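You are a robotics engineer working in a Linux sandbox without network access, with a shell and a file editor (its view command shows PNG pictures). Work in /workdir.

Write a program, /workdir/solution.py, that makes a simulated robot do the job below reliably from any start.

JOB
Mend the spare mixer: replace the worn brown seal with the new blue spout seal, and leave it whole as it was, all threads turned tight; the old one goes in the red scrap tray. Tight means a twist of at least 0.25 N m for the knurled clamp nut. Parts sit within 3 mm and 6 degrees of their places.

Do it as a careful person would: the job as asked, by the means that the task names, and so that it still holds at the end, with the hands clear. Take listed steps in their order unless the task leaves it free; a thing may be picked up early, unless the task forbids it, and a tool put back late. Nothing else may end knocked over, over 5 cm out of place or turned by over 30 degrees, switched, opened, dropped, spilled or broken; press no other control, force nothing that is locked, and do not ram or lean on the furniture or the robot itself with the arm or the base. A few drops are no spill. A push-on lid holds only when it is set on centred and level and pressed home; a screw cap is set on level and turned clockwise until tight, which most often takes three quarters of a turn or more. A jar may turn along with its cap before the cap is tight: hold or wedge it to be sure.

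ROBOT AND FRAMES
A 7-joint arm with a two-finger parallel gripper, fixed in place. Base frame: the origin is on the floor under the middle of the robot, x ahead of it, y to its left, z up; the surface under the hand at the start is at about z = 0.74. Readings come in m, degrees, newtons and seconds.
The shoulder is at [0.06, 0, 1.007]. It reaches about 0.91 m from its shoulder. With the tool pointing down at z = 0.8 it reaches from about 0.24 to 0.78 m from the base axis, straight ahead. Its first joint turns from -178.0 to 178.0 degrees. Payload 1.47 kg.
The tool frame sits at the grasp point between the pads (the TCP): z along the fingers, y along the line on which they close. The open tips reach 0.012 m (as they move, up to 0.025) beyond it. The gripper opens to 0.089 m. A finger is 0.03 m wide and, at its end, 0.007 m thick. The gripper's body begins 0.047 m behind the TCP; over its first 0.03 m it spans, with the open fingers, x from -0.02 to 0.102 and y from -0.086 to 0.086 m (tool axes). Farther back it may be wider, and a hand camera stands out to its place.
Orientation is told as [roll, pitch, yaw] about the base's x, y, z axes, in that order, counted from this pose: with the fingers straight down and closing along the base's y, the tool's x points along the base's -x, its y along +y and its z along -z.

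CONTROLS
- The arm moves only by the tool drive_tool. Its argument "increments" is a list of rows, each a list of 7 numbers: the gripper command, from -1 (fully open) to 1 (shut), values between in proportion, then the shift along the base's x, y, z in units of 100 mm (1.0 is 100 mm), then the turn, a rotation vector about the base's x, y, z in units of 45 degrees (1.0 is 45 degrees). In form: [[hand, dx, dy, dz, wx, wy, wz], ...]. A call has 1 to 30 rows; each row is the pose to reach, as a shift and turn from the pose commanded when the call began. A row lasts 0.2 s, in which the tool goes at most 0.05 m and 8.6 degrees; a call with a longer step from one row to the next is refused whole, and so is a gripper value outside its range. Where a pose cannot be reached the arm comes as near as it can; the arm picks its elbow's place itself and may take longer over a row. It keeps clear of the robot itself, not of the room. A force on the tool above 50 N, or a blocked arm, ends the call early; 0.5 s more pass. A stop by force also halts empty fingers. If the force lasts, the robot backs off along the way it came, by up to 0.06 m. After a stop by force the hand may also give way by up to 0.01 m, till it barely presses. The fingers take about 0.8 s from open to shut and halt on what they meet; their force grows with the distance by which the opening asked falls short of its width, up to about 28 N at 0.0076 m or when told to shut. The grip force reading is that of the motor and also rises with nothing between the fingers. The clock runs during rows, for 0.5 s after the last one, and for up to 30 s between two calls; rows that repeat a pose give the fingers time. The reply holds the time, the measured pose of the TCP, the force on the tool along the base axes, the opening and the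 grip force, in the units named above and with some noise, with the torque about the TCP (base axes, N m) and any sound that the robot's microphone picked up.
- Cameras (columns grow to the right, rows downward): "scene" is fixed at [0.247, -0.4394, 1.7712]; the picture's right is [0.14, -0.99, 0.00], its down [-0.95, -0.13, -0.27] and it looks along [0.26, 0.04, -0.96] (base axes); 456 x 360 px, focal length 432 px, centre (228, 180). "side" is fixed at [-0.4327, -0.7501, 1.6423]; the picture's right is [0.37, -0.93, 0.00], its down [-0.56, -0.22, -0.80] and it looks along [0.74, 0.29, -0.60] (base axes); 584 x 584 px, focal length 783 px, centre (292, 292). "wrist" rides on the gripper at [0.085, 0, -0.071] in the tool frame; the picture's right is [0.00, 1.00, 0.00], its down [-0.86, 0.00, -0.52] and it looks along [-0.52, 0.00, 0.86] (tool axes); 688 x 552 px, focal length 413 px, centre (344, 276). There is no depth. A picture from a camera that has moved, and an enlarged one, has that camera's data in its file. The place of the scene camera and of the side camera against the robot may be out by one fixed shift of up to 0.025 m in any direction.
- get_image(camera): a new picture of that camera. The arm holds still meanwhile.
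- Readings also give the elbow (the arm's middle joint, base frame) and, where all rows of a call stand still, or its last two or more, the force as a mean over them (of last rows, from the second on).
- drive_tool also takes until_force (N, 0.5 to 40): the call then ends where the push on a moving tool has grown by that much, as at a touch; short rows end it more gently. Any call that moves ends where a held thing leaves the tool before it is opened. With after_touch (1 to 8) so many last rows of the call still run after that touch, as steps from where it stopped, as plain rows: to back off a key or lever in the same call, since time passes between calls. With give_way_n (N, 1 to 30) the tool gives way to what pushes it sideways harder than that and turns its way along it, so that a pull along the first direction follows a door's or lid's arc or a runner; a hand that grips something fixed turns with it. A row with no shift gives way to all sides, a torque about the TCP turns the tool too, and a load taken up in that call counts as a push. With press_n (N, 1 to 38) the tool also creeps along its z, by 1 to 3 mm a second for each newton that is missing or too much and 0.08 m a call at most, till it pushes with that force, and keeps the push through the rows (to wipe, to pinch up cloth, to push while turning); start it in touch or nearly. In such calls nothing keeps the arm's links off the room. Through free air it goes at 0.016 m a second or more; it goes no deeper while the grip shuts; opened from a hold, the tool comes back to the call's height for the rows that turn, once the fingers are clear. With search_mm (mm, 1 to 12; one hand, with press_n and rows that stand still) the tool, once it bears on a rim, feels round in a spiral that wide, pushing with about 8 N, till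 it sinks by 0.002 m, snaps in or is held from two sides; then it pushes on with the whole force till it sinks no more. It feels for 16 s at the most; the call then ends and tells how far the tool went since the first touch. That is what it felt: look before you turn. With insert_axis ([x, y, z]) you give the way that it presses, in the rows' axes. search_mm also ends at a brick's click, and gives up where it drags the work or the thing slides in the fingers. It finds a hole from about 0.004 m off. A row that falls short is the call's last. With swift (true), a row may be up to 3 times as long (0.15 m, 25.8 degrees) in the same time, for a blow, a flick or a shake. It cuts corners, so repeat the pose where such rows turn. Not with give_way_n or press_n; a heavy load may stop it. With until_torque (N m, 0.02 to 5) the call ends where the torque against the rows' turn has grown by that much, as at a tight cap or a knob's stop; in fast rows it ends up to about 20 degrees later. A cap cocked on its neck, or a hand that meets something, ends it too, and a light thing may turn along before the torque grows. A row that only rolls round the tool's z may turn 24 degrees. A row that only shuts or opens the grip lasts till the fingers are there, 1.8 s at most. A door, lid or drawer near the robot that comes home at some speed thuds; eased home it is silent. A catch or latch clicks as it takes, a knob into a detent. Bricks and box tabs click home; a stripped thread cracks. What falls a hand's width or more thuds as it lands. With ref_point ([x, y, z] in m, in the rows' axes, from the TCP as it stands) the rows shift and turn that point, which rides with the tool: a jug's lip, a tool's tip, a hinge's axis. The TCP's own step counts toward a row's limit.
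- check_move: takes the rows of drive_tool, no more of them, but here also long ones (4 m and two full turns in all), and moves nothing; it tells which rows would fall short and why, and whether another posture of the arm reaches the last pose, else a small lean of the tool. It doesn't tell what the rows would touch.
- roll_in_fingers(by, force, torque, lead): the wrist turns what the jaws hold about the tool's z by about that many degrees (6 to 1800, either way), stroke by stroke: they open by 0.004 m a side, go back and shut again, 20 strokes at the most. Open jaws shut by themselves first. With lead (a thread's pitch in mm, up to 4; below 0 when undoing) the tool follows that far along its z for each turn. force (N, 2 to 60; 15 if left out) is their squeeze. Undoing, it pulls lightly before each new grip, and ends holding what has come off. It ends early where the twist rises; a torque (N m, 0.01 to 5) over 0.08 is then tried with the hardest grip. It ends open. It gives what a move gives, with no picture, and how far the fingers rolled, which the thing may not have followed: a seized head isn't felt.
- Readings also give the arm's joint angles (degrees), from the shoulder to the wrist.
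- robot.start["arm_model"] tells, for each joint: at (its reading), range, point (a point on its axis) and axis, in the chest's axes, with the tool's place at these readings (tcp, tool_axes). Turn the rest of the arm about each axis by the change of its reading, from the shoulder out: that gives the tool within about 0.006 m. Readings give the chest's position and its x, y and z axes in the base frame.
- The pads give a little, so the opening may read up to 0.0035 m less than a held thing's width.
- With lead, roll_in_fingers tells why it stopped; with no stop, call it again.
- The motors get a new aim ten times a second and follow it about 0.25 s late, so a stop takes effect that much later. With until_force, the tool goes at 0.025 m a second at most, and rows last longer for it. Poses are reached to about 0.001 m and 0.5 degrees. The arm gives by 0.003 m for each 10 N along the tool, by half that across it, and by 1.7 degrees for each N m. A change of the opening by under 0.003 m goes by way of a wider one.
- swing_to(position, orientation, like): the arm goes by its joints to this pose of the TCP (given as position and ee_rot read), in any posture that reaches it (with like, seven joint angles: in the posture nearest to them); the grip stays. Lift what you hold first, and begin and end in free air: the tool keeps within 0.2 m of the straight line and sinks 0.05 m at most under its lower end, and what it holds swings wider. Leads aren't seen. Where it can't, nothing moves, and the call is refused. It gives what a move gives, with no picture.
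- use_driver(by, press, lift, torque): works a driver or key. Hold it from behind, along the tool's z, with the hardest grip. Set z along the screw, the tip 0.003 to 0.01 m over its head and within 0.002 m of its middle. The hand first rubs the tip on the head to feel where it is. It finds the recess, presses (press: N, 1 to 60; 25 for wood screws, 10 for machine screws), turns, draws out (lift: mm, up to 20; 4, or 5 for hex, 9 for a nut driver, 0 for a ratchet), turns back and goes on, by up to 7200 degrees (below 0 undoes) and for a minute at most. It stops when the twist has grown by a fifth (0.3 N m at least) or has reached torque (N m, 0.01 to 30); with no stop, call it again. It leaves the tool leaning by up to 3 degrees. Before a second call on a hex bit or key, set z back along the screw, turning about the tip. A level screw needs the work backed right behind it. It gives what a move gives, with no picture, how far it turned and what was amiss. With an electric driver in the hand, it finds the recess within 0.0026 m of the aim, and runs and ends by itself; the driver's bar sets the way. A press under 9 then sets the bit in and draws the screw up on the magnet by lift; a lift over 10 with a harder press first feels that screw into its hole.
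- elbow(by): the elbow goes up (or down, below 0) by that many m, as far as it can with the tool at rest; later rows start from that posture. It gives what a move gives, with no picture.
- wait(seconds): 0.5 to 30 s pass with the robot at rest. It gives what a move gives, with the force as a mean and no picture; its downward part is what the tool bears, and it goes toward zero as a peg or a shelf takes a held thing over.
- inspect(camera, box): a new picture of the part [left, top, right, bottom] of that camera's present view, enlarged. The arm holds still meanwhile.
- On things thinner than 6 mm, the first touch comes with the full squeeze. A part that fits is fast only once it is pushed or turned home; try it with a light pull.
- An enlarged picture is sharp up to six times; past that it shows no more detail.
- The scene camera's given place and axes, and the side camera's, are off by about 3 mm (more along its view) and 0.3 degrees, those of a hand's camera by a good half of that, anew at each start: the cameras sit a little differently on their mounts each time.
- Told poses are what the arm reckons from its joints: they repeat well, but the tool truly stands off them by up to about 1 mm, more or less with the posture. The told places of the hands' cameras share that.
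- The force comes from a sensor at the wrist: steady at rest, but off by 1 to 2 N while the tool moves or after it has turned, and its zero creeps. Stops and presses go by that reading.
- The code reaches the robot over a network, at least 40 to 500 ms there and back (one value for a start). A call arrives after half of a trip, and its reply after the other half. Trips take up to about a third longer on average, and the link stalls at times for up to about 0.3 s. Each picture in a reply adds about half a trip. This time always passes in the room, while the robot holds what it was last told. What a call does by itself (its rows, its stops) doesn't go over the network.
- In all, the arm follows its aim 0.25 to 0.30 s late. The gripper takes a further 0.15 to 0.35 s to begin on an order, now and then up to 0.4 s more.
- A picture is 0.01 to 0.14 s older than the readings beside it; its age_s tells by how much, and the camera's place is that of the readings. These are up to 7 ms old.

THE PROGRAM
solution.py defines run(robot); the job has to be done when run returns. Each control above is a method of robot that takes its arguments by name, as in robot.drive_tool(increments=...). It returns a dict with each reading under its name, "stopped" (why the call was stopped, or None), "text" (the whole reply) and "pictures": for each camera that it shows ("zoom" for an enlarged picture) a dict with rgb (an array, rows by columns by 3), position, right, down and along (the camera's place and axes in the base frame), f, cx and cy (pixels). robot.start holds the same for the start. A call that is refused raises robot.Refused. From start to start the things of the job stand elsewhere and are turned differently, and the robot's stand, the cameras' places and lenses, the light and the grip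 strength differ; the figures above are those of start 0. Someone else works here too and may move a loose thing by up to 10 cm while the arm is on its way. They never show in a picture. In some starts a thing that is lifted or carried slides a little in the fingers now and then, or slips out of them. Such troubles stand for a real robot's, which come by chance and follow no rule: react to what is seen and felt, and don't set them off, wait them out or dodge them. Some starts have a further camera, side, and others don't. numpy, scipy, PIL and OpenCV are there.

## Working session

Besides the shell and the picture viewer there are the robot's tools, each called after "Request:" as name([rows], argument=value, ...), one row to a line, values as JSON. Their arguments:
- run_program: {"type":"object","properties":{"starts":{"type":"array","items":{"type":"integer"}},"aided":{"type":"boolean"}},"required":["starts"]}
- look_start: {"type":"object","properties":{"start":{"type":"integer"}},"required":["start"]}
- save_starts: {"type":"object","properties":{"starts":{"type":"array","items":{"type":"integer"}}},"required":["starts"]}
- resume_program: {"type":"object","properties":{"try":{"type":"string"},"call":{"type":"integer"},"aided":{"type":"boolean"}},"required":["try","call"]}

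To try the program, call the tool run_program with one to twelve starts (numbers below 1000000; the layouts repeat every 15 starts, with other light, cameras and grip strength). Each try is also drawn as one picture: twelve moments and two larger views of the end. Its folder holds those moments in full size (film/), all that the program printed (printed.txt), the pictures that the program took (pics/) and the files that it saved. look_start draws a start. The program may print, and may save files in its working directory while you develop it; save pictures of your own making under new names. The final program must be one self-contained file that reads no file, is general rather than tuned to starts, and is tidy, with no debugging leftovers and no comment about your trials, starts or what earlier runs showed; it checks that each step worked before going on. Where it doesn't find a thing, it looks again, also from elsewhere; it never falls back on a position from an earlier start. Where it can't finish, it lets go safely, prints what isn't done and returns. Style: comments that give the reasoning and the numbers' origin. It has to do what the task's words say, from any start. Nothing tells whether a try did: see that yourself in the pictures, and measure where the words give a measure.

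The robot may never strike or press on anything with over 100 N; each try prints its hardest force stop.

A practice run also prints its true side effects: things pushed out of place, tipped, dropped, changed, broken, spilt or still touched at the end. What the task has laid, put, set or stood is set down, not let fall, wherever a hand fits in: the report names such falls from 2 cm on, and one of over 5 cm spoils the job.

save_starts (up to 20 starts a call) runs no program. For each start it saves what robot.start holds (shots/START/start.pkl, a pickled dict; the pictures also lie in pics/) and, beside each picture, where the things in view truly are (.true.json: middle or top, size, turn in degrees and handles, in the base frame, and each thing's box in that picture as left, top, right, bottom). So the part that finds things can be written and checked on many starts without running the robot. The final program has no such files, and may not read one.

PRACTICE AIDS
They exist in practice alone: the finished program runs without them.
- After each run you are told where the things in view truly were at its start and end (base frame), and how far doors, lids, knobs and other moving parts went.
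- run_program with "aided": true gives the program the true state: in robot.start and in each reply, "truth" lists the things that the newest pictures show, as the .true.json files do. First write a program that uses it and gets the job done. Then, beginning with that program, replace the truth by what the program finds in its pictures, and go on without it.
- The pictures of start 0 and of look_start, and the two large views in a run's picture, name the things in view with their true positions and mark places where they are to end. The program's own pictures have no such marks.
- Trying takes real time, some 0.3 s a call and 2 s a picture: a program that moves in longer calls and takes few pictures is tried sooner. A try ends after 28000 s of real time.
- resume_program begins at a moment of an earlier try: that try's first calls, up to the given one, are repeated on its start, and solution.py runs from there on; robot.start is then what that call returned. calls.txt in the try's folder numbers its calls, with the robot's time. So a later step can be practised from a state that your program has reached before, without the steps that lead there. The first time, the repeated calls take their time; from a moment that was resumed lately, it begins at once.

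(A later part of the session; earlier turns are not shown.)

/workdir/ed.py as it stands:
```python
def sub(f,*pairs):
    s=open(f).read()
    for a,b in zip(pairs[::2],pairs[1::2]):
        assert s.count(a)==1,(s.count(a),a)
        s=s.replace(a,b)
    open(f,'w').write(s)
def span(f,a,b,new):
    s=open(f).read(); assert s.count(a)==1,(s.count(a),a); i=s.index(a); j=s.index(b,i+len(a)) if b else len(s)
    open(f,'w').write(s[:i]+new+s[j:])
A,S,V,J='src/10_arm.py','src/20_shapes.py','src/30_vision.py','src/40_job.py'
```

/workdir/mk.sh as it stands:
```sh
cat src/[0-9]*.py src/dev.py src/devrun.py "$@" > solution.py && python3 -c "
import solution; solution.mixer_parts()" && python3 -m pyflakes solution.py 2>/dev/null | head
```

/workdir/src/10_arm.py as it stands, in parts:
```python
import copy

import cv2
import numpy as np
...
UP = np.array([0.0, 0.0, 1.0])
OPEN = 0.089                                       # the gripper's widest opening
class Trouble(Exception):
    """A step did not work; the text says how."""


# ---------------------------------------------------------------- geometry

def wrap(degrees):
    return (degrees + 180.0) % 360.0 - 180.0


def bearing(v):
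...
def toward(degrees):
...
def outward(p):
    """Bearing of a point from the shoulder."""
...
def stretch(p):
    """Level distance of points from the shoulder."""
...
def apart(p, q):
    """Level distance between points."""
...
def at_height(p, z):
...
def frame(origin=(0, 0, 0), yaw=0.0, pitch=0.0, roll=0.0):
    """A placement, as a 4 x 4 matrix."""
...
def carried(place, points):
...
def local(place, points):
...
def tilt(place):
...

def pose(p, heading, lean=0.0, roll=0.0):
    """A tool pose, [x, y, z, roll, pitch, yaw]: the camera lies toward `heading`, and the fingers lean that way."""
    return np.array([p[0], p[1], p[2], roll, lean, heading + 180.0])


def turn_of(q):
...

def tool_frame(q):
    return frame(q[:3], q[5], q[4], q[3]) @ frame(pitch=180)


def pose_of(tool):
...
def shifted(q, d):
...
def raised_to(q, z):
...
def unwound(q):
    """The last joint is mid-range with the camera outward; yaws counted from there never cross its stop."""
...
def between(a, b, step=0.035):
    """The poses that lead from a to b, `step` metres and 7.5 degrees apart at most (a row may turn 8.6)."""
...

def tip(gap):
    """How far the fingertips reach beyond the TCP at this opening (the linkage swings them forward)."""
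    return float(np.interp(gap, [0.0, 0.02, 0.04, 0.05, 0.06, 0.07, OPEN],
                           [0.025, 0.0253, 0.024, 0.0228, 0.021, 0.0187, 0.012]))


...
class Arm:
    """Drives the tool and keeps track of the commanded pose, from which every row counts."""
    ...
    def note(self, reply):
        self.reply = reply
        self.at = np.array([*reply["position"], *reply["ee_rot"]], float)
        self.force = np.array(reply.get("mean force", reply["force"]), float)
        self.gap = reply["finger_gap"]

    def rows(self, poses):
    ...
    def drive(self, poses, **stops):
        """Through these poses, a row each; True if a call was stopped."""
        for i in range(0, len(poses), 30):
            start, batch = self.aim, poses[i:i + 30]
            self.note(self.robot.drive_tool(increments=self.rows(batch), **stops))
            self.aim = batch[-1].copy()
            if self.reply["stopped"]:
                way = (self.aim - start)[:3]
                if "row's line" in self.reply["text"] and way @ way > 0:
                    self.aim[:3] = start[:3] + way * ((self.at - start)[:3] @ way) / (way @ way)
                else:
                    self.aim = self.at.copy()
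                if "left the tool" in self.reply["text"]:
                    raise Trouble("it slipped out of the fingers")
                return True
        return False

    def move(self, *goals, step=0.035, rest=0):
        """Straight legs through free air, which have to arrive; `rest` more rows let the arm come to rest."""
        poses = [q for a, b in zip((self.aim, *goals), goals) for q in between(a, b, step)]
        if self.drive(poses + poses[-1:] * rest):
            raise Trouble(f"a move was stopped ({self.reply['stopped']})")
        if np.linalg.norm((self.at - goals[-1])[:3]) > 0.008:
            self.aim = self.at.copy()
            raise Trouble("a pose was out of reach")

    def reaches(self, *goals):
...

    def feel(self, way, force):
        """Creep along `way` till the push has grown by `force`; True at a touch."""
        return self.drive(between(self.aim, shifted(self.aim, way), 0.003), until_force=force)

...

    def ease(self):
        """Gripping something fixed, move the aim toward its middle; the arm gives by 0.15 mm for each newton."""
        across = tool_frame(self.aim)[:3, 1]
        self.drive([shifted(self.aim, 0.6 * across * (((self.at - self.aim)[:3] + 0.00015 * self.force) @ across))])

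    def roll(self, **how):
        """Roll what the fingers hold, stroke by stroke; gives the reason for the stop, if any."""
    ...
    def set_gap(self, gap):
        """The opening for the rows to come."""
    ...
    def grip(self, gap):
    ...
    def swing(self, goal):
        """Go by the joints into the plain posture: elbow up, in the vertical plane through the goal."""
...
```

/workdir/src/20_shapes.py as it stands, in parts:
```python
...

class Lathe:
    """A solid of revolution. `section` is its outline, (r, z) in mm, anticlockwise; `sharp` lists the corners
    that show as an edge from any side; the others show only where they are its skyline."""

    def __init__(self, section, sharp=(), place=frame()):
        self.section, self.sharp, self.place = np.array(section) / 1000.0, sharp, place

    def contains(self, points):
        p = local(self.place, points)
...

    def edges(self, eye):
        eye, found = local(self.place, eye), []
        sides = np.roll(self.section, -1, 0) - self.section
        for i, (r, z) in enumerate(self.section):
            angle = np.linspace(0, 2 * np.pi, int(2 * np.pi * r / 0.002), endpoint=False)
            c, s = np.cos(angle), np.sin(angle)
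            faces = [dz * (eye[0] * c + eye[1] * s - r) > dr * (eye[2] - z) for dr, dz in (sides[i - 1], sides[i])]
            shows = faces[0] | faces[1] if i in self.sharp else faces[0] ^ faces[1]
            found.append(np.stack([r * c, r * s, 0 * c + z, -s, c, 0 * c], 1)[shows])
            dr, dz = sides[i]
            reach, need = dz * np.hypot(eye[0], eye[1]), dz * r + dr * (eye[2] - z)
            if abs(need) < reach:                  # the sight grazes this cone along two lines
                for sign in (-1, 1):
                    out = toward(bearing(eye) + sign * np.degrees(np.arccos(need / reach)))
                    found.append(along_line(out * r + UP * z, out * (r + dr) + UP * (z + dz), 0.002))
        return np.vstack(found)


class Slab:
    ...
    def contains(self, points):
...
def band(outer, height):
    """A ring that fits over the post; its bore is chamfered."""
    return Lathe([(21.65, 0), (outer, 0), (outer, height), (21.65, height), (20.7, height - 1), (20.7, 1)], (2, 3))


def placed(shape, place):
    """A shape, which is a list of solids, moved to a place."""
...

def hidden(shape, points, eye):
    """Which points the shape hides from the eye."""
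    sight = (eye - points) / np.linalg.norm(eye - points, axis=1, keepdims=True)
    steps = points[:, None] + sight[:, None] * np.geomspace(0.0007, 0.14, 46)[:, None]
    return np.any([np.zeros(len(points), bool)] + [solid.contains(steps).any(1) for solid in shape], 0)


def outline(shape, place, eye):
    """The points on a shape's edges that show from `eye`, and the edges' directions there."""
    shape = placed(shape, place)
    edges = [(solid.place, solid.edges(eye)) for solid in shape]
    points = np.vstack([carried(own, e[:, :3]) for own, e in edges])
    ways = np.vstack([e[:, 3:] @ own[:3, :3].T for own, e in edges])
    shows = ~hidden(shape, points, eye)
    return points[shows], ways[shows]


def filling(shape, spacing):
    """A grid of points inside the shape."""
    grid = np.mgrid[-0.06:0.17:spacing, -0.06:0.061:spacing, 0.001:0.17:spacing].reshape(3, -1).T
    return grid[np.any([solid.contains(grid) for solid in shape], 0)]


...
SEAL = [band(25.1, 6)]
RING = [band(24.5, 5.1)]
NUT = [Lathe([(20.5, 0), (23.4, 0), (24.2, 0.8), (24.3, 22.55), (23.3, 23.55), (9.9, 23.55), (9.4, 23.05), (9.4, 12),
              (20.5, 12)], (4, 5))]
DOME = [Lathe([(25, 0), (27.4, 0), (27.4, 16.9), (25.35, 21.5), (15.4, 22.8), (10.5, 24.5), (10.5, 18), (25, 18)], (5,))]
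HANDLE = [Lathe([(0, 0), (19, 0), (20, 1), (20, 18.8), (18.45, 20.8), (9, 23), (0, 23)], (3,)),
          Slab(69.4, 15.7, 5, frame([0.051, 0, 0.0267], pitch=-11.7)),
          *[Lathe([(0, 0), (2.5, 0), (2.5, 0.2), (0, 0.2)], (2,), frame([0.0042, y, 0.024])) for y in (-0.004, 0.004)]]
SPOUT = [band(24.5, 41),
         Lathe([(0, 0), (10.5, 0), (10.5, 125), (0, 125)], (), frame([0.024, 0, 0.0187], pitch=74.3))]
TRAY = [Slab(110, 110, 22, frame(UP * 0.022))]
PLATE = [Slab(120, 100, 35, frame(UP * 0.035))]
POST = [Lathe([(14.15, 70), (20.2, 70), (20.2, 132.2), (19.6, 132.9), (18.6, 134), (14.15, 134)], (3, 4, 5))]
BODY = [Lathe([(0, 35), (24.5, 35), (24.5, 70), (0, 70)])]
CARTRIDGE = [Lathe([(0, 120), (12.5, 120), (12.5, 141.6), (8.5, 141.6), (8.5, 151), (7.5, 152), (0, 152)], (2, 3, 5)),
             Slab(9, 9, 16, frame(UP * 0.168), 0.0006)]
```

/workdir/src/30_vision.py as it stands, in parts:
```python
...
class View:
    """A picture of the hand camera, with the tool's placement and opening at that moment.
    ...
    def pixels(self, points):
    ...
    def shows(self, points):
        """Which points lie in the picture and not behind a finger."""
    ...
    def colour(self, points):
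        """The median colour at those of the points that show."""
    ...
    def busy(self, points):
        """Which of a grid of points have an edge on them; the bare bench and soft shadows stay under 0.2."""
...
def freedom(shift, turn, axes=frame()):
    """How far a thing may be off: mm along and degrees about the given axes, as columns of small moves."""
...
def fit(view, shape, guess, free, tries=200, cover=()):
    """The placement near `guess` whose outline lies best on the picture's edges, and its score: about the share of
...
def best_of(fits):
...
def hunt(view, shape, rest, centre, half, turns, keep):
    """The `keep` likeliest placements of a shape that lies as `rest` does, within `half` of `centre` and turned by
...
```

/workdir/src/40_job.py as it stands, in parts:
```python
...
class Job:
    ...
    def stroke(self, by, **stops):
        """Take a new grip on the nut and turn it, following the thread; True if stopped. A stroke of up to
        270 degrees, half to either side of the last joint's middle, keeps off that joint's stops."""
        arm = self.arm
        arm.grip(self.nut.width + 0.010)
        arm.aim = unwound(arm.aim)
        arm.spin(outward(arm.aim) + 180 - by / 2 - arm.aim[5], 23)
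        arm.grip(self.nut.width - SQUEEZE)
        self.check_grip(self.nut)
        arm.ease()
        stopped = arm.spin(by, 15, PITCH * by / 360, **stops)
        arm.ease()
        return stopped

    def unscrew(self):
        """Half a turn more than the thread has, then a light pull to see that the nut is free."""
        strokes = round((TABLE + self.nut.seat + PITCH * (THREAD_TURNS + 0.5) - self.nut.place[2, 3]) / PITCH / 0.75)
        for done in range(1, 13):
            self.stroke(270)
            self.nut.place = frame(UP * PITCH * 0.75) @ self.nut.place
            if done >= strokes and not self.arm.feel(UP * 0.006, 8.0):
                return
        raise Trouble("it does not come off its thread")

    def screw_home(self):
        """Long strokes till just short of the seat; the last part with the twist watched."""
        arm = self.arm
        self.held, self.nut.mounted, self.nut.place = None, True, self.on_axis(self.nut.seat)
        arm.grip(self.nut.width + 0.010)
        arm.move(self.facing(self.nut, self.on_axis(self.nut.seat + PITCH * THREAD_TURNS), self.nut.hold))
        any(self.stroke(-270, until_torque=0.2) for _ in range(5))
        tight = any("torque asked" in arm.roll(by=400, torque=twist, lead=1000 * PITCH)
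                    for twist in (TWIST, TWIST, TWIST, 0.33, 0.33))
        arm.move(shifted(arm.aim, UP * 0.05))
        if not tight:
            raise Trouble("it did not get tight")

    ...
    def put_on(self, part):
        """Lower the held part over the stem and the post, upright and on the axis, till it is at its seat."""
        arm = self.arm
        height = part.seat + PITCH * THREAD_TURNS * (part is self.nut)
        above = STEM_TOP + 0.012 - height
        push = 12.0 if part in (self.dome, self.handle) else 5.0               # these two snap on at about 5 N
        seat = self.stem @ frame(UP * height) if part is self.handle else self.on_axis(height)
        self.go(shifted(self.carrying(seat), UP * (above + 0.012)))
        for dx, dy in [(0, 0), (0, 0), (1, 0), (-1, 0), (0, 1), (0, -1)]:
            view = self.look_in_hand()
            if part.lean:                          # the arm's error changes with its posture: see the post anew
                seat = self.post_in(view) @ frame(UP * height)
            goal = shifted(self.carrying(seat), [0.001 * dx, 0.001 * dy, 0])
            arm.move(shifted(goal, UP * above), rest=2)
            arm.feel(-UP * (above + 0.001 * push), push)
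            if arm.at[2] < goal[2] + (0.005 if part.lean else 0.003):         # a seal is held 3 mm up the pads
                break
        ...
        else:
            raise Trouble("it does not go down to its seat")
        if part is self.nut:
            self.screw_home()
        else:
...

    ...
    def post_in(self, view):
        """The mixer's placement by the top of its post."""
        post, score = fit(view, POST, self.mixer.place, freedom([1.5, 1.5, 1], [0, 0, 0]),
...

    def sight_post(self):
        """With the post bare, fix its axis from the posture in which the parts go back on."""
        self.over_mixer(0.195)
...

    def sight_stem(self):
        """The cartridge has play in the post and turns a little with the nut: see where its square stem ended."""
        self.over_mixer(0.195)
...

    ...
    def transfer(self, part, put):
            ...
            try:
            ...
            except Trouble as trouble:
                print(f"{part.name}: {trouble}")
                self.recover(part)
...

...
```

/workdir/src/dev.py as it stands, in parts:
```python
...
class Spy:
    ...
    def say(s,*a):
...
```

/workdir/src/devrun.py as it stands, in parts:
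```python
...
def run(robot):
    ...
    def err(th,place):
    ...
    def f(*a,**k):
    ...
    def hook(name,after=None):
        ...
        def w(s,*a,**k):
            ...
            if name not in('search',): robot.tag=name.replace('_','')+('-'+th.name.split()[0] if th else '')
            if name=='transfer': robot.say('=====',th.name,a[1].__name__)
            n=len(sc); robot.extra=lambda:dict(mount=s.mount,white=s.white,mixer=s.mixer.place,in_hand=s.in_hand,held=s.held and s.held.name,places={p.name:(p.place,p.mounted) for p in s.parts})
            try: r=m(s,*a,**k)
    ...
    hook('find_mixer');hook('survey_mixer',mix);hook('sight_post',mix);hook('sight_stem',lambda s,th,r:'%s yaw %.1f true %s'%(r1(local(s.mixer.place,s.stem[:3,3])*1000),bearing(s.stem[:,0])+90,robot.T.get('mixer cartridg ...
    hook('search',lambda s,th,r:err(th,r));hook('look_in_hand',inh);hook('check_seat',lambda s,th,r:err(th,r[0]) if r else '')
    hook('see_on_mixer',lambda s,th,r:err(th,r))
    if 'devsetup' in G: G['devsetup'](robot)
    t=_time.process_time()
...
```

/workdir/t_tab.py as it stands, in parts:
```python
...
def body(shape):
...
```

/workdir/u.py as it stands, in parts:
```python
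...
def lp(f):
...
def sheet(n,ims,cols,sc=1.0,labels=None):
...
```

```bash
cd /workdir; grep -h FELL runs/021*/log.txt; grep -B7 -m1 REFUSED runs/021_start5/log.txt | cut -c1-330; grep -B5 -m1 PRINT runs/021_start9/log.txt | cut -c1-400;  python3 -c "
from u import *
fs=sorted(glob.glob('runs/021*/p*nearz*.pkl')); print(len(fs)); sheet('a.png',[cv2.resize(lp(f)['pic']['rgb'],(400,400),interpolation=cv2.INTER_AREA) for f in fs],3,1,[f[5:-4] for f in fs])"
```

```text
    FELL handle [-0.14   0.045  0.012] 174 -142.0
    FELL dome [ 0.197 -0.288  0.012] 0 -162.0
    FELL handle [-0.064 -0.126  0.015] 90 120.0
    FELL handle [-0.114 -0.159  0.017] 0 -63.0
    FELL dome [ 0.25  -0.196  0.012] 180 -167.0
40 go<fumble t124.2 [0.2434,-0.4954,0.8282] [0.2,-22.5,-159.9] F[1.0,-0.31,-0.2] M[0.0,0.14,-0.03] g0.0888/0.0 E=1.17 
41 get_image obl-dome
    ===== clamp nut fumble
42 go<reach_for<pick t128.8 [0.5584,-0.4585,0.9394] [0.0,-22.3,-135.1] F[1.28,-0.54,-0.06] M[0.07,0.14,-0.08] g0.0636/0.0 E=1.11 
43 feel<reach_for<pick t133.5 [0.5586,-0.4585,0.8849] [0.0,-22.3,-135.1] F[0.0,0.6,-0.1] M[-0.09,0.01,0.03] g0.0636/0.0 E=1.10 
44 reach_for<pick t134.8 [0.5587,-0.4585,0.8854] [0.0,-22.3,-135.1] F[-0.07,0.54,-0.04] M[-0.09,-0.01,0.03] g0.0636/0.0 E=1.10 
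45 grip<stroke<unscrew t137.3 [0.5587,-0.4585,0.8854] [0.0,-22.3,-135.1] F[-0.12,0.5,-0.04] M[-0.09,-0.01,0.03] g0.058/0.0 E=1.10 
    REFUSED drive_tool row 1 steps farther than a row can; nothing moved
15 go<fumble t48.2 [0.6085,-0.0559,0.9801] [0.1,0.0,-95.8] F[-0.74,0.07,-1.61] M[0.06,-0.09,0.01] g0.04/21.9 E=1.27 
16 fumble t52.3 [0.6068,-0.0565,0.9414] [109.9,0.3,-96.1] F[-9.2,-1.6,-3.4] M[-0.11,0.12,0.38] g0.04/21.4 E=1.02 ['the forearm leant on something,up to 54 N','stopped in row 15: the arm was blocked; the commanded pose is now the measured one']
17 fumble t54.8 [0.6073,-0.0556,0.941] [109.8,0.3,-96.0] F[-9.48,-1.39,-2.75] M[-0.11,0.07,0.35] g0.0886/0.1 E=1.02 ['the forearm leant on something,up to 8 N','heard: thud']
18 fumble t56.3 [0.6091,-0.0576,0.9471] [95.5,0.5,-107.1] F[-7.9,-1.2,-1.9] M[-0.12,-0.19,0.53] g0.0886/0.0 E=0.96 ['out of reach,approached as far as the arm can: row 4 (row 4: joint 6,7 at its end (1 is at the shoulder); short by 0.002 m and 3.0 degrees)']
19 go<look_down<fumble t58.8 [0.5731,-0.0534,0.9917] [126.3,6.2,-105.2] F[-10.14,-1.33,-2.38] M[-0.24,0.53,0.58] g0.0886/0.0 E=0.91 
    PRINT handle: a pose was out of reach
5
```

View /workdir/pics/a.png

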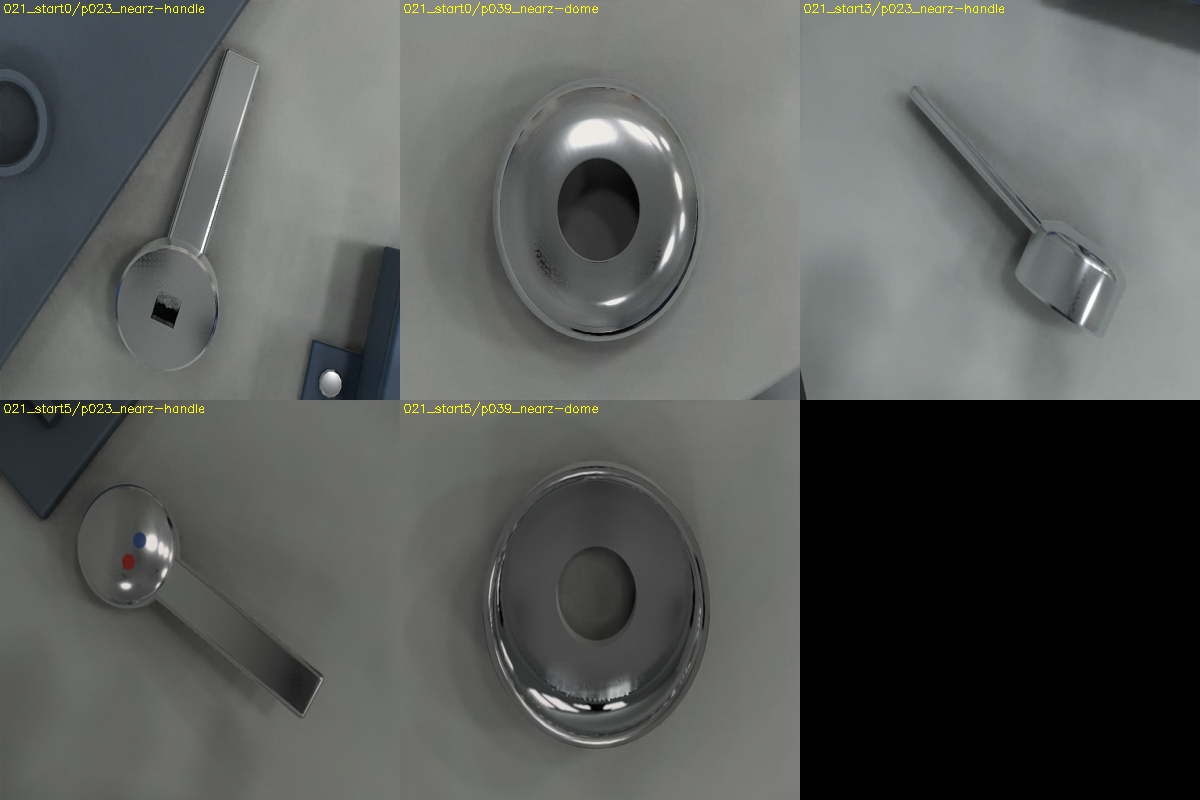

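```bash
cd /workdir && cp -r src src_v1 && python3 - <<'E'
from ed import *
sub(A,'''import copy

''','''import contextlib
import copy
import itertools

''','''    """A step did not work; the text says how."""
''','''    """A step did not work; the text says how."""


class OutOfReach(Trouble):
    """The arm cannot get there from its present posture."""
''','''def pose(p, heading''','''def righting(up):
    """The shortest turn that makes a direction point straight up."""
    turn = np.eye(4)
    axis = np.cross(up, UP)
    turn[:3, :3] = Rotation.from_rotvec(axis / np.sinc(np.arccos(np.clip(up[2], -0.999, 1)) / np.pi)).as_matrix()
    return turn


def pose(p, heading''','''def tip(gap):''','''def way_out(q):
    """The steepest direction in which the open fingers slide off what is between them."""
    across = tool_frame(q)[:3, 1]
    way = UP - across * across[2]
    return way / way[2]


def strain(q):
    """How awkward a pose is. The last joint should keep off its stop, and a leaning hand should point outward,
    which keeps the wrist over the clear side of the bench."""
    fingers, out = tool_frame(q)[:2, 2], toward(outward(q))[:2]
    sideways = fingers - out * max(fingers @ out, 0)
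    return max(abs(wrap(q[5] - 180 - outward(q))) - 140, 0) / 10 + 3 * sideways @ sideways


def tip(gap):''','''        self.gap = reply["finger_gap"]
''','''        self.moment, self.gap = np.array(reply["moment"], float), reply["finger_gap"]
''','''            if self.reply["stopped"]:
                way''','''            if "out of reach" in self.reply["text"]:
                self.aim = self.at.copy()
                raise OutOfReach("a pose was out of reach")
            if self.reply["stopped"]:
                way''','''        if np.linalg.norm((self.at - goals[-1])[:3]) > 0.008:
            self.aim = self.at.copy()
            raise Trouble("a pose was out of reach")
''','''        if np.linalg.norm((self.at - self.aim)[:3]) > 0.008 or angle_between(self.at, self.aim) > 5:
            self.aim = self.at.copy()
            raise OutOfReach("the arm did not arrive")
''','''def tool_frame(q):''','''def angle_between(a, b):
    return float(np.degrees((turn_of(a) * turn_of(b).inv()).magnitude()))


def tool_frame(q):''')
span(A,'    def feel(','    def ease(','''    def feel(self, way, force, step=0.003):
        """Creep along `way` till the push has grown by `force`; True at a touch. The stop comes about a row late."""
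        return self.drive(between(self.aim, shifted(self.aim, way), step), until_force=force)

    def load(self):
        """Force and torque at rest; a single torque reading scatters by 0.03 N m, so four are taken."""
        readings = []
        for _ in range(4):
            self.drive([self.aim])
            readings.append([self.force, self.moment])
        return np.mean(readings, 0)

    def spin(self, by, step, rise=0.0, **stops):
        """Turn about the upright tool's own axis, anticlockwise from above; True if stopped."""
        shares = np.linspace(0, 1, int(abs(by) / step) + 2)[1:]
        return self.drive([pose_of(tool_frame(self.aim) @ frame(-UP * rise * s, -by * s)) for s in shares], **stops)

''')
sub(S,'''    def edges(self, eye):
        eye, found''','''    def corners(self):
        return np.array([toward(angle) * r + UP * z for r, z in self.section for angle in range(0, 360, 15)])

    def edges(self, eye):
        eye, found''','''    def edges(self, eye):
        corners''','''    def corners(self):
        return box_corners(-self.half, self.half) - UP * self.half[2]

    def edges(self, eye):
        corners''','''class Lathe:''','''def box_corners(low, high):
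    return np.array(list(itertools.product(*zip(low, high))))


class Lathe:''','(20.7, height - 1), (20.7, 1)], (2, 3))','(20.7, height - 1), (20.7, 1)],\n                 (0, 1, 2, 3))',
'(20.5, 12)], (4, 5))','(20.5, 12)], (0, 1, 4, 5))','(10.5, 24.5), (10.5, 18), (25, 18)], (5,))]','(10.5, 24.5), (10.5, 18), (25, 18)],\n              (0, 5))]','(0, 23)], (3,))','(0, 23)], (1, 3))',
'''frame([0.024, 0, 0.0187], pitch=74.3))]''','''frame([0.024, 0, 0.0187], pitch=74.3)),
         Lathe([(0, 0), (11.5, 0), (11.5, 26), (8, 34), (0, 38)], (1,), frame([0.153, 0, 0.023]))]''')
span(S,'def hidden','def outline','''def inside(shape, points):
    return np.any([np.zeros(points.shape[:-1], bool)] + [solid.contains(points) for solid in shape], 0)


def hidden(shape, points, eye):
    """Which points the shape hides from the eye."""
    sight = (eye - points) / np.linalg.norm(eye - points, axis=1, keepdims=True)
    return inside(shape, points[:, None] + sight[:, None] * np.geomspace(0.0007, 0.14, 46)[:, None]).any(1)


''')
sub(S,'grid[np.any([solid.contains(grid) for solid in shape], 0)]','grid[inside(shape, grid)]')
E
rm src/40_job.py
cat > src/35_things.py <<'E'


# ---------------------------------------------------------------- the things

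TABLE = 0.74
STEM_TOP, POST_TOP = 0.168, 0.134                  # heights on the mixer count from the table
PITCH, THREAD_TURNS = 0.0015, 4                    # the nut's thread
TWIST = 0.45                                       # N m: well over the 0.25 asked, under the 0.6 where the pads slip
SQUEEZE = 0.009                                    # gives the full grip, yet empty fingers stay off the loose stem
PLAY = 0.016                                       # the fingers come and go this much wider than the part
SEEN = 0.36                                        # a fit's score is over 0.4 on the thing, under 0.3 beside it

# Colours: ranges of red/green and blue/green, with the grey bench as white.
GREY = ((0.75, 1.2), (0.85, 1.35))
BRASS = ((1.1, 1.6), (0.0, 0.6))
BROWN = ((1.2, 1.7), (0.6, 0.92))
BLUE = ((0.0, 0.72), (1.55, 9.0))
RED = ((1.5, 9.0), (0.8, 1.2))


def hand_boxes(gap):
    """One side of the hand as boxes in the tool's frame: finger, knuckle, body with camera, wrist."""
    return [([-0.015, gap / 2, -0.017], [0.015, gap / 2 + 0.009, tip(gap)]),
            ([-0.018, gap / 2, -0.047], [0.018, gap / 2 + 0.042, -0.017]),
            ([-0.025, 0.0, -0.077], [0.102, 0.086, -0.047]),
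            ([-0.060, 0.0, -0.250], [0.102, 0.086, -0.077])]


def hand_corners(gap):
    """The corners of each of those boxes, on both sides."""
    corners = np.array([box_corners(*box) for box in hand_boxes(gap)])
    return np.hstack([corners, corners * [1, -1, 1]])


def hand_room(tool, gap, points):
    """The least distance from the points to the hand."""
    p = local(tool, points)
    p[:, 1] = np.abs(p[:, 1])
    return min(np.linalg.norm(np.maximum(np.maximum(low - p, p - high), 0), axis=1).min(initial=1.0)
               for low, high in hand_boxes(gap))


class Thing:
    """Something to be found on the bench. `turns` are the turns about the vertical that look different."""

    def __init__(self, name, shape, colour, turns=(0,), spacing=0.003):
        self.name, self.shape, self.colour, self.turns = name, shape, colour, turns
        self.body = filling(shape, spacing)
        self.hull = np.vstack([carried(solid.place, solid.corners()) for solid in shape])
        self.round = len(turns) == 1
        self.rests = [frame()]                     # the ways it lies when all is well
        self.place = None                          # where it was last seen or put
        self.mounted = False                       # it is on its seat
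        self.lost_at = None                        # where it left the fingers, as long as it may lie any way up

    def points(self, place=None):
        return carried(self.place if place is None else place, self.body)

    def middle(self, place=None):
        return self.points(place).mean(0)

    def lying(self, pitch=0.0, roll=0.0, floor=0.0):
        """Its placement when it lies tipped like that on a floor."""
        turn = frame(pitch=pitch, roll=roll)
        return frame(UP * (floor - carried(turn, self.hull)[:, 2].min())) @ turn


class Part(Thing):
    """A part of the mixer. Its foot sits at the height `seat` and begins to fit closely at `entry`.
    `hold` is the tool's pose, in the part's frame, that puts it on, and `width` the opening then.
    `falls` are the (pitch, roll) in which it can come to rest; the first is the right way up."""

    def __init__(self, name, shape, colour, seat, entry, width, hold, falls, turns=(0,), waist=None):
        super().__init__(name, shape, colour, turns)
        self.seat, self.entry, self.width, self.hold, self.lean = seat, entry, width, tool_frame(hold), hold[4]
        self.height = shape[0].section[:, 1].max()
        self.waist = frame(UP * min(self.height / 2, 0.008)) if waist is None else waist
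        self.rests = [self.lying(*falls[0])]
        self.falls = [self.lying(*fall) for fall in falls]

    def holds(self):
        """The plain holds: those with which it goes on the mixer."""
        return [frame(yaw=turn) @ self.hold for turn in (range(0, 360, 15) if self.round else [0])]

    def odd_holds(self):
        """Pinches across its round `waist` from all sides, with the middle or either edge of the pads."""
        bite = min(self.height / 2, 0.008)
        return [self.waist @ frame(yaw=turn, pitch=pitch) @ frame([x, 0, bite - tip(self.width)])
                for turn in range(0, 360, 15) for pitch in range(0, 360, 15) for x in (0, -0.009, 0.009)]

    def landing(self, in_hand):
        """The tool's placement, over a floor at z = 0, that sets the part down most nearly the right way up when it
        is held like that, and by how many degrees it misses. A millimetre of fall counts as two degrees."""
        exact = frame(-(self.rests[0] @ np.linalg.inv(in_hand))[:3, 3]) @ self.rests[0] @ np.linalg.inv(in_hand)
        lean, way = np.radians(np.mgrid[0:56:5, 0:360:10].reshape(2, -1))
        ups = np.vstack([exact[2, :3], np.c_[np.sin(lean) * np.cos(way), np.sin(lean) * np.sin(way), -np.cos(lean)]])
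        own = (carried(in_hand, self.hull) @ ups.T).min(0)
        hand = (hand_corners(self.width + PLAY) @ ups.T).min(1)
        low = np.minimum(own, hand[0])
        miss = np.degrees(np.arccos(np.clip(ups @ ups[0], -1, 1))) + 2000 * (own - low)
        miss += 1000 * ((hand[1:].min(0) < low + 0.006) | (ups[:, 2] > -0.57))
        best = np.argmin(miss)
        return frame(-UP * low[best]) @ righting(exact[:3, :3] @ ups[best]) @ exact, miss[best]


def by_corner(z):
    """The hold on a seal. Its seat is deeper under the stem's top than the fingers are long, so the hand leans by
    45 degrees and pinches it with the pads' lower corners, which end `z` over its foot."""
    leaning = pose([0, 0, z], 180, 45)
    return shifted(leaning, -tool_frame(leaning)[:3, :3] @ [-0.015, 0, tip(0.05)])


def mixer_parts():
    """From the top down, and last the new seal. The fingertips end just over the part below."""
    cup = [(0, 0), (90, 0), (180, 0), (25, 0), (155, 0)]
    hoop = [(0, 0), (20, 0), (40, 0), (60, 0), (90, 0)]        # it may lean on something or stand on edge
    return [Part("handle", HANDLE, GREY, 0.154, STEM_TOP, 0.040, pose([0, 0, 0.027], 180),
                 [(0, 0), (8, 90), (8, -90), (-6, 180)], range(0, 360, 6)),
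            Part("dome cover", DOME, GREY, 0.128, 0.1455, 0.055, pose([0, 0, 0.025], 180), cup),
            Part("clamp nut", NUT, BRASS, 0.122, POST_TOP, 0.048, pose([0, 0, 0.027], 180), cup),
            Part("slide ring", RING, GREY, 0.117, POST_TOP, 0.049, pose([0, 0, 0.0238], 180), hoop),
            # Held by its hub the spout swings down, so it is held by the tube. It lies on hub and nozzle.
            Part("spout", SPOUT, GREY, 0.076, POST_TOP, 0.021, pose([0.048, 0, 0.039], 180),
                 [(10, 0), (5, 90), (5, -90), (-7.5, 180)], range(0, 360, 4), frame([0.052, 0, 0.0266], pitch=74.3)),
            Part("brown seal", SEAL, BROWN, 0.070, POST_TOP, 0.050, by_corner(-0.0005), hoop),
            Part("blue seal", SEAL, BLUE, 0.070, POST_TOP, 0.050, by_corner(-0.003), hoop)]
E
cat > src/40_look.py <<'E'


# ---------------------------------------------------------------- moving about and finding things

class Lookout:
    """Knows the things on the bench, moves the hand among them and finds them with the hand camera."""

    def __init__(self, robot):
        self.robot, self.arm = robot, Arm(robot)
        self.parts = mixer_parts()
        self.handle, self.dome, self.nut, self.ring, self.spout, self.old, self.new = self.parts
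        self.new.rests.append(self.new.lying(floor=0.016))     # on the rails of the parts board
        self.tray = Thing("scrap tray", TRAY, RED, range(0, 90, 6), spacing=0.005)
        self.mixer = Thing("mixer", PLATE + BODY + POST + CARTRIDGE, GREY, spacing=0.004)
        self.held, self.in_hand = None, None       # the part in the fingers, and its placement in the tool's frame
        self.mount = np.zeros(3)                   # the camera's offset from its told place
        self.first = View(robot.start["pictures"]["wrist"], tool_frame(self.arm.at), OPEN, self.mount)
        self.white = None                          # the bench's colour in this light
        self.heading = None                        # the side on which the camera rides at the mixer

    def around(self, *but):
        """Points in everything whose place is known."""
        things = [t for t in (self.mixer, self.tray, *self.parts) if t.place is not None and t not in but]
        return np.vstack([t.points() for t in things] + [np.zeros((1, 3))])

    def built(self, but=None):
        """The shape of the mixer with the parts that are on it now."""
        things = [self.mixer] + [p for p in self.parts if p.mounted and p is not but]
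        return [solid for thing in things for solid in placed(thing.shape, thing.place)]

    def on_axis(self, height):
        return self.mixer.place @ frame(UP * height)

    def on_bench(self, along, front):
        """Spots by how far they lie from the mixer along its spout and toward the robot's side."""
        near = np.sign(local(self.mixer.place, [0, 0, 0])[1])
        return carried(self.mixer.place, np.stack([along, near * front, 0 * along], -1))

    def go(self, goal):
        """Up, across and down, no higher than it takes to pass over everything."""
        arm, points = self.arm, self.around(self.held)
        load = carried(self.in_hand, self.held.body[::5]) if self.held else hand_corners(arm.gap)[0]
        tree = cKDTree(points)

        def passes(q):
            tool = tool_frame(q)
            below = carried(tool, load)            # nothing loose on the bench is 0.07 m tall
            return (below[:, 2].min() > TABLE + 0.07 and hand_room(tool, arm.gap, points) > 0.012
                    and tree.query(below, distance_upper_bound=0.012)[0].min() > 0.012)

        for z in np.arange(min(arm.aim[2], goal[2], 1.0), 1.04, 0.015):
            a, b = (raised_to(q, max(q[2], z)) for q in (arm.aim, goal))
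            if all(map(passes, between(a, b, 0.02))):
                break
        arm.move(a, b, goal, rest=2)

    def look(self, point=None, half=0.0):
        """A picture of the hand camera; given a point in its view, an enlarged one of what lies within `half`."""
        tool = tool_frame(self.arm.at)
        if point is not None:                      # the camera rides on the tool, so the first view tells the pixels
            point = carried(self.first.tool, local(tool, point))
            uv, r = self.first.pixels(point), self.first.f * half / np.linalg.norm(point - self.first.eye)
            box = np.clip([uv - r, uv + r], 0, self.first.rgb.shape[1::-1])
            if np.ptp(box, axis=0).min() > r:
                reply = self.robot.inspect(camera="wrist", box=[int(x) for x in box.ravel()])
                return View(reply["pictures"]["zoom"], tool, self.arm.gap, self.mount)
        return View(self.robot.get_image(camera="wrist")["pictures"]["wrist"], tool, self.arm.gap, self.mount)

    def kept_clear(self, q):
        """The pose, raised till the open hand is well clear of everything."""
        while hand_room(tool_frame(q), OPEN, self.around(self.held)) < 0.035:
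            q = shifted(q, UP * 0.01)
        return q

    def vantage(self, spot, height):
        """The pose from which the camera, which is tipped by 31 degrees, looks down on a spot from that height.
        It stays where the arm reaches easily, and looks on from there."""
        back = stretch(spot) - np.clip(stretch(spot), 0.38, 0.70)
        q = pose(at_height(spot - back * toward(outward(spot)), TABLE + height), outward(spot),
                 31 + np.degrees(np.arctan2(back, height)))
        return self.kept_clear(shifted(q, -tool_frame(q)[:3, :3] @ local(self.first.tool, self.first.eye)))

    def go_to_look(self, q):
        if not self.held:
            self.arm.set_gap(OPEN)
        self.go(q)

    def look_down(self, spot, height):
        self.go_to_look(self.vantage(spot, height))
        return self.look()

    def over_mixer(self, height, turn=0.0):
        self.go_to_look(pose(self.on_axis(height)[:3, 3], self.heading + turn))

    def find_mixer(self):
        """Look along the bench, first where the scene camera is aimed."""
        whole = self.mixer.shape + [s for p in self.parts[:5] for s in placed(p.shape, frame(UP * p.seat))]
        scene = self.robot.start["pictures"]["scene"]
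        eye, along = np.array(scene["position"]), np.array(scene["along"])
        ahead = outward(eye + along * (TABLE - eye[2]) / along[2])
        for i, (side, reach) in enumerate([(0, 0.62), (0, 0.74), (30, 0.62), (-30, 0.62), (60, 0.62), (-60, 0.62)]):
            spot = [0.06, 0, TABLE] + reach * toward(ahead + side)
            if i == 0:
                self.arm.swing(self.vantage(spot, 0.47))
            view = self.look_down(spot, 0.47)
            guesses = hunt(view, whole, frame(UP * TABLE), spot, 0.22, range(0, 360, 6), 6)
            place, score = best_of(fit(view, whole, g, freedom([3, 3, 0], [0, 0, 3]), 60) for g in guesses)
            if score > 0.3 and self.survey_mixer(place):
                self.white = np.median(view.rgb.reshape(-1, 3), 0)
                for thing in (self.new, self.tray):
                    thing.place, _ = best_of(self.search(view, thing, place[:3, 3], 0.33))
                return
        raise Trouble("the mixer was not found")

    def set_mixer(self, place):
        self.mixer.place = place
        self.heading = bearing(place[:, 0]) + 180.0            # away from the spout
        for part in self.parts:
            if part.mounted:
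                part.place = self.on_axis(part.seat)

    def survey_mixer(self, guess):
        """Look closely from two opposite sides. The camera's own offset turns with the hand and the mixer does not,
        which tells the two apart."""
        for part in self.parts[:6]:
            part.mounted = True
        self.set_mixer(guess)
        top = HANDLE + placed(DOME, frame(UP * (self.dome.seat - self.handle.seat)))
        fits = []
        for turn in (180, 0):
            self.over_mixer(0.22, turn)
            view = self.look()
            place, score = fit(view, top, self.handle.place, freedom([3, 3, 2], [0, 0, 1]))
            if score < SEEN:
                return False
            fits.append(place[:3, 3])
        middle = at_height(np.mean(fits, 0), TABLE + self.handle.seat)
        self.mount = self.mount + view.tool[:3, :3].T @ (middle - at_height(fits[1], np.mean(fits, 0)[2]))
        plate, _ = fit(view, PLATE, guess, freedom([3, 3, 2], [0, 0, 1]))
        self.set_mixer(frame(at_height(middle, TABLE), bearing(plate[:, 0])))
        return True

    def looks_right(self, view, thing, place):
        points = thing.points(place)[::3]
        r, g, b = view.colour(points[~hidden(self.built(thing), points, view.eye)]) / self.white
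        return all(low < x < high for x, (low, high) in zip((r / g, b / g), thing.colour))

    def plausible(self, view, thing, place, score):
        """Chrome parts look alike: a fit must not lie in the mixer, or on another part that is still there."""
        points = thing.points(place)[::5]
        if (score < SEEN or points[:, 2].min() < TABLE - 0.012 or inside(self.built(thing), points).mean() > 0.25
                or not self.looks_right(view, thing, place)):
            return False
        for other in self.parts:
            if other in (thing, self.held) or other.place is None or other.mounted or other.colour != thing.colour:
                continue
            covered = np.mean(cKDTree(view.pixels(other.points())).query(view.pixels(points))[0] < view.f / 100)
            if covered > 0.5 and fit(view, other.shape, other.place, freedom([3, 3, 1], [0, 0, 2]))[1] > score - 0.1:
                return False
        return True

    def search(self, view, thing, spot, half, rests=None):
        """The placements and scores, best first, in which this view may show the thing within `half` of the spot.
        What has fallen may lie any way up, askew, and on the board or the mixer's plate."""
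        free = freedom([2.5, 2.5, 2], [0, 0, 3 * (not thing.round)])
        if thing.lost_at is not None:
            free = freedom([3, 3, 4], [6, 6, 3])
            rests = rests or thing.falls + [frame(UP * z) @ thing.falls[0] for z in (0.016, 0.035)]
        fits = []
        for rest in rests or thing.rests:
            turns = range(0, 360, 15) if thing.round and 1 < tilt(rest) < 179 else thing.turns
            guesses = hunt(view, thing.shape, frame(UP * TABLE) @ rest, spot, half, turns, 40)
            guesses = itertools.islice((g for g in guesses if self.looks_right(view, thing, g)), 5)
            fits += [fit(view, thing.shape, g, free, 100, self.built(thing)) for g in guesses]
        return sorted((f for f in fits if self.plausible(view, thing, *f)), key=lambda f: -f[1])

    def look_aslant(self, part, fits, heading):
        """From above, a part may look the same either way up, and a tilt hardly shows: a second view settles it.
        Gives the best placement, and its score over both views."""
        middle = part.middle(fits[0][0])
        self.go_to_look(self.kept_clear(pose(middle + UP * 0.09, heading)))
        view = self.look(middle, 0.02 + np.ptp(part.hull[:, 0]) / 2)
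        refits = []
        for guess, first in [f for f in fits if apart(part.middle(f[0]), middle) < 0.03][:8]:
            place, score = fit(view, part.shape, guess, freedom([2, 2, 3], [7, 7, 2]), cover=self.built(part))
            if self.plausible(view, part, place, score):
                refits.append((place, (first + 2 * score) / 3))
        return best_of(refits)

    def seek_on_mixer(self, part):
        """Has the part fallen back over the stem? On the post it hangs level; above that it may lie askew."""
        rests = [frame(UP * z) for z in np.arange(part.seat, part.entry + 0.004, 0.007)]
        rests += [frame(UP * z, pitch=pitch) for z in np.arange(part.entry + 0.004, STEM_TOP + 0.008, 0.01)
                  for pitch in (0, 14, 28)]
        self.over_mixer(0.24, 180)
        view = self.look()
        fits = self.search(view, part, self.mixer.place[:3, 3], 0.012, rests)
        return (*(self.look_aslant(part, fits, self.heading) if fits else (None, 0.0)), view)

    def seek_on_bench(self, thing, spot, height):
        """Look down on a spot, and then closely at what seems to be the thing."""
        view = self.look_down(spot, height)
        fits = self.search(view, thing, spot, 0.6 * height)
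        if fits and (height > 0.3 or apart(thing.middle(fits[0][0]), spot) > 0.03):
            spot = thing.middle(fits[0][0])
            view = self.look_down(spot, 0.23)
            fits = self.search(view, thing, spot, 0.12)
        if fits and thing.lost_at is not None:
            beside = bearing(spot - self.mixer.place[:3, 3]) - outward(spot)       # the mixer must not hide it
            return (*self.look_aslant(thing, fits, outward(spot) + np.clip(wrap(beside), -120, 120)), view)
        return (*best_of(fits), view)

    def sightings(self, thing):
        """Look where the thing was, then ever farther round the mixer."""
        rounds = [(u, v) for u in (-0.2, 0.2, 0.0) for v in (-0.02, 0.2)] + [(-0.4, 0.1), (0.4, 0.1), (0.0, -0.15)]
        spots = [self.on_bench(u, v) for u, v in rounds]
        last = thing.lost_at
        if last is None and thing.place is not None:
            last = thing.middle()
            yield self.seek_on_bench(thing, last, 0.23)
        elif last is not None and apart(last, self.mixer.place[:3, 3]) < 0.15:
            yield self.seek_on_mixer(thing)
        if last is not None:
            spots = [last] + sorted(spots, key=lambda spot: apart(spot, last))
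        for spot in spots:
            with contextlib.suppress(OutOfReach):
                yield self.seek_on_bench(thing, spot, 0.40)

    def find(self, thing):
        """Set the thing's place, and give a close view of it. A doubtful sighting counts if two more looks bring
        nothing better."""
        found = []
        for place, score, view in self.sightings(thing):
            if found or place is not None:
                found.append((place, score, view))
            if score > 0.5 or len(found) == 3:
                break
        if not found:
            raise Trouble(f"the {thing.name} was not found")
        thing.place, _, view = best_of(found)
        return view

    def look_in_hand(self):
        """Measure how the held part sits; it may have slid and tipped between the pads. Gives the view, or None
        if that does not show it."""
        part = self.held
        guess = tool_frame(self.arm.at) @ self.in_hand
        view = self.look(carried(guess, UP * part.height / 2), 0.042)
        place, score = fit(view, part.shape, guess, freedom([3, 1, 5], [2, 8, 2 * (not part.round)], view.tool), 300)
        if score < SEEN:
            return None
        self.in_hand = np.linalg.inv(view.tool) @ place
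        return view
E
cat > src/50_hands.py <<'E'


# ---------------------------------------------------------------- picking up and setting down

class Handling(Lookout):
    """Picks parts up however they lie, and lays them on the bare bench."""

    def __init__(self, robot):
        super().__init__(robot)
        self.plain = False                         # the part is held as it has to be for the mixer
        self.blocked = []                          # grips on whose way the fingers met something
        self.spots = self.bare = None              # a grid on the bench, and how far each spot is from any edge
        self.berths = {}                           # the placement that is kept free for each part

    def survey_bench(self):
        """Map the bare bench between the robot and the mixer. What comes off last gets the nearest berth, so that
        no part is carried over another."""
        view = self.look_down(self.on_bench(0.06, 0.22), 0.45)
        self.spots = self.on_bench(*np.mgrid[-0.25:0.38:0.004, 0.0:0.33:0.004])
        bare = view.shows(self.spots) & ~view.busy(self.spots)
        room = 0.004 * ndimage.distance_transform_edt(np.pad(bare, 1))[1:-1, 1:-1]
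        patches, count = ndimage.label(room > 0.02)
        self.bare = room * (patches == 1 + np.argmax(np.bincount(patches.ravel(), minlength=2)[1:]))
        for part in self.parts[4::-1]:
            self.berths[part] = self.berth(part, frame(yaw=self.heading + 180) @ part.rests[0])

    def berth(self, part, lying):
        """The best place for a part that lies like that: with room for the fingers, for the hand's body beside what
        is tall, and then near the mixer and far from the bench's edge."""
        taken = np.vstack([self.around(part)] + [p.points(at) for p, at in self.berths.items() if p is not part])[::7]
        room = self.bare
        for points, keep in ((taken, 0.015), (taken[taken[:, 2] > TABLE + 0.06], 0.06)):
            room = np.minimum(room, cKDTree(points[:, :2]).query(self.spots[..., :2])[0] - keep)
        cell = np.array([self.spots[1, 0], self.spots[0, 1]]) - self.spots[0, 0]
        spine = carried(lying, np.outer(np.arange(0, part.hull[:, 0].max() - 0.018, 0.012), [1, 0, 0]))
        room = np.min([ndimage.shift(room, -cell @ p / 0.004 ** 2, order=0) for p in spine], 0)
        u, v, _ = np.moveaxis(local(self.mixer.place, self.spots + spine.mean(0)), -1, 0)
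        merit = np.minimum(room, 0.055) - 0.02 * np.abs(u) - 0.08 * np.abs(v)
        merit[(stretch(self.spots) < 0.33) | (stretch(self.spots) > 0.64) | (room < 0.035)] = -1
        if merit.max() == -1:
            raise Trouble(f"there is no room on the bench for the {part.name}")
        return frame(self.spots.reshape(-1, 3)[np.argmax(merit)]) @ lying

    def gripping(self, part):
        return abs(self.arm.gap - part.width) < 0.004          # the pads give by up to 3.5 mm

    def check_grip(self, part):
        if not self.gripping(part):
            raise Trouble("it is not in the fingers")

    def usual_heading(self, part, place):
        return outward(place[:3, 3]) if part.lean else self.heading

    def facing(self, part, place, hold):
        """The tool's pose for that hold on a part at `place`; a round part is turned to suit the arm."""
        q = pose_of(place @ hold)
        turn = self.usual_heading(part, place) + 180.0 - q[5]
        return pose_of(place @ frame(yaw=turn * part.round) @ hold)

    def carrying(self, place):
        """The tool's pose that brings the held part to a place."""
        return self.facing(self.held, place, np.linalg.inv(self.in_hand))

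    def choose_hold(self, part, view):
        """The hold with room for the fingers, by what is known to lie round the part and what the view shows.
        Failing a plain one, that from which the part can be set down most nearly the right way up."""
        gap, floor = part.width + PLAY, max(carried(part.place, part.hull)[:, 2].min(), TABLE)
        points = self.around()
        points = points[apart(points, part.middle()) < 0.05 + 2 * (points[:, 2] - TABLE + 0.02)]
        x, y = np.mgrid[-0.016:0.017:0.002, gap / 2:gap / 2 + 0.011:0.002]
        soles = np.dstack([np.tile(x, 2), np.hstack([y, -y]), np.tile(0 * x + tip(gap), 2)])

        def cost(hold, plain):
            tool = part.place @ hold
            q, feet = pose_of(tool), carried(tool, soles)
            lows = carried(tool, hand_corners(part.width))[..., 2].min(1)
            if tilt(tool) < 128 or lows[0] < floor - (0.004 if plain else 0.001) or lows[1:].min() < TABLE + 0.008:
                return np.inf
            room = min(hand_room(frame(way_out(q) * z) @ tool, gap, points) for z in (0, 0.03, 0.07))
            crowded = 3 * view.busy(feet)[feet[..., 2] < feet[..., 2].min() + 0.008].mean() * (floor < TABLE + 0.03)
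            tried = sum(apart(q, b) < 0.015 and angle_between(q, b) < 25 for b in self.blocked)
            if plain:
                detour = abs(wrap(q[5] - 180 - self.usual_heading(part, tool))) / 180 * part.round
            else:
                off_centre = abs(local(hold, part.waist[:3, 3])[0])
                detour = 2.5 + part.landing(np.linalg.inv(hold))[1] / 12 + 30 * off_centre + (180 - tilt(tool)) / 90
            return 1000 * max(0.005 - room, 0) + crowded + 3 * tried + strain(q) + detour

        holds = [(hold, True) for hold in part.holds()] + [(hold, False) for hold in part.odd_holds()]
        costs = np.array([cost(*h) for h in holds])
        for i in np.argsort(costs)[:min(20, np.isfinite(costs).sum())]:
            goal = pose_of(part.place @ holds[i][0])
            if self.arm.reaches(raised_to(goal, self.arm.aim[2]), goal):
                return holds[i]
        raise OutOfReach("it lies out of reach")

    def reach_for(self, part, goal, clear, floor):
        """Bring the open fingers round the part from `clear` above it. With `floor`, feel for what it lies on."""
        arm, gap, out = self.arm, part.width + PLAY, way_out(goal)
        lengthen = (tip(part.width) - tip(gap)) * -tool_frame(goal)[2, 2]      # the tips go on down as they close
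        arm.set_gap(gap)
        self.go(shifted(goal, out * clear))
        if arm.feel(-out * (clear + (lengthen + 0.002) * floor), 4.0):
            short = arm.at[2] - goal[2]
            if short > 0.004:
                self.blocked.append(goal)
                raise Trouble("the fingers met something on the way down")
            goal = shifted(goal, out * max(short + lengthen - 0.0005, 0))
        arm.move(goal, rest=1)

    def close_on(self, part, hold):
        self.arm.grip(part.width - SQUEEZE)
        self.check_grip(part)
        self.held, self.in_hand = part, np.linalg.inv(hold)
        part.mounted, part.lost_at = False, None

    def lift(self, *goals):
        """Slowly, and with no more pull than a snap fit needs."""
        arm = self.arm
        if arm.drive([q for a, b in zip((arm.aim, *goals), goals) for q in between(a, b, 0.005)], until_force=25):
            raise Trouble("it is caught on something")
        self.check_grip(self.held)

    def let_go(self, rise):
        part, self.held = self.held, None
        part.place = tool_frame(self.arm.at) @ self.in_hand
        self.arm.grip(part.width + PLAY - 0.004)
        self.arm.move(shifted(self.arm.aim, way_out(self.arm.aim) * rise), step=0.015)

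    def plan_landing(self, where):
        """The tool's pose in which the held part touches down; `where` gives its place for the way it then lies."""
        part = self.held
        tool, _ = part.landing(self.in_hand)
        spot = where(frame(yaw=self.heading + 180) @ part.rests[0])[:3, 3]

        def cost(turn):
            q = pose_of(frame(spot, turn) @ tool)
            amiss = q[5] - self.usual_heading(part, frame(spot)) if part.round else turn - self.heading
            return strain(q) + abs(wrap(amiss - 180)) / 360

        for turn in sorted(self.heading + np.arange(0, 360, 10), key=cost)[:12]:
            with contextlib.suppress(Trouble):
                goal = pose_of(where(frame(yaw=turn) @ tool @ self.in_hand) @ np.linalg.inv(self.in_hand))
                if (hand_room(tool_frame(goal), part.width + PLAY, self.around(part, self.tray)) > 0.005
                        and self.arm.reaches(raised_to(goal, max(self.arm.aim[2], goal[2] + 0.075)), goal)):
                    return goal
        raise Trouble("there is no way to set it down")

    def set_down(self, where):
        arm, part = self.arm, self.held
        self.go(shifted(self.plan_landing(where), UP * 0.075))
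        self.check_grip(part)
        self.look_in_hand()
        goal = self.plan_landing(where)            # anew, since it may have slid on the way
        self.go(shifted(goal, UP * 0.072))
        arm.feel(-UP * 0.088, 3.0)
        self.check_grip(part)
        if arm.at[2] > goal[2] + 0.012:
            self.bare[apart(self.spots, part.middle(tool_frame(goal) @ self.in_hand)) < 0.04] = 0
            raise Trouble("something was in the way under it")
        self.let_go(0.04)
        if part.landing(self.in_hand)[1] > 15:     # let go askew, it topples to one side or the other
            part.lost_at, part.place = part.middle(), None

    def park(self, part):
        self.set_down(lambda lying: self.berth(part, lying))
E
cat > src/60_job.py <<'E'


# ---------------------------------------------------------------- the repair

class Repair(Handling):
    """Takes the mixer apart from the top down, changes the seal and builds it up again."""

    def __init__(self, robot):
        super().__init__(robot)
        self.troubles = (Trouble, robot.Refused)
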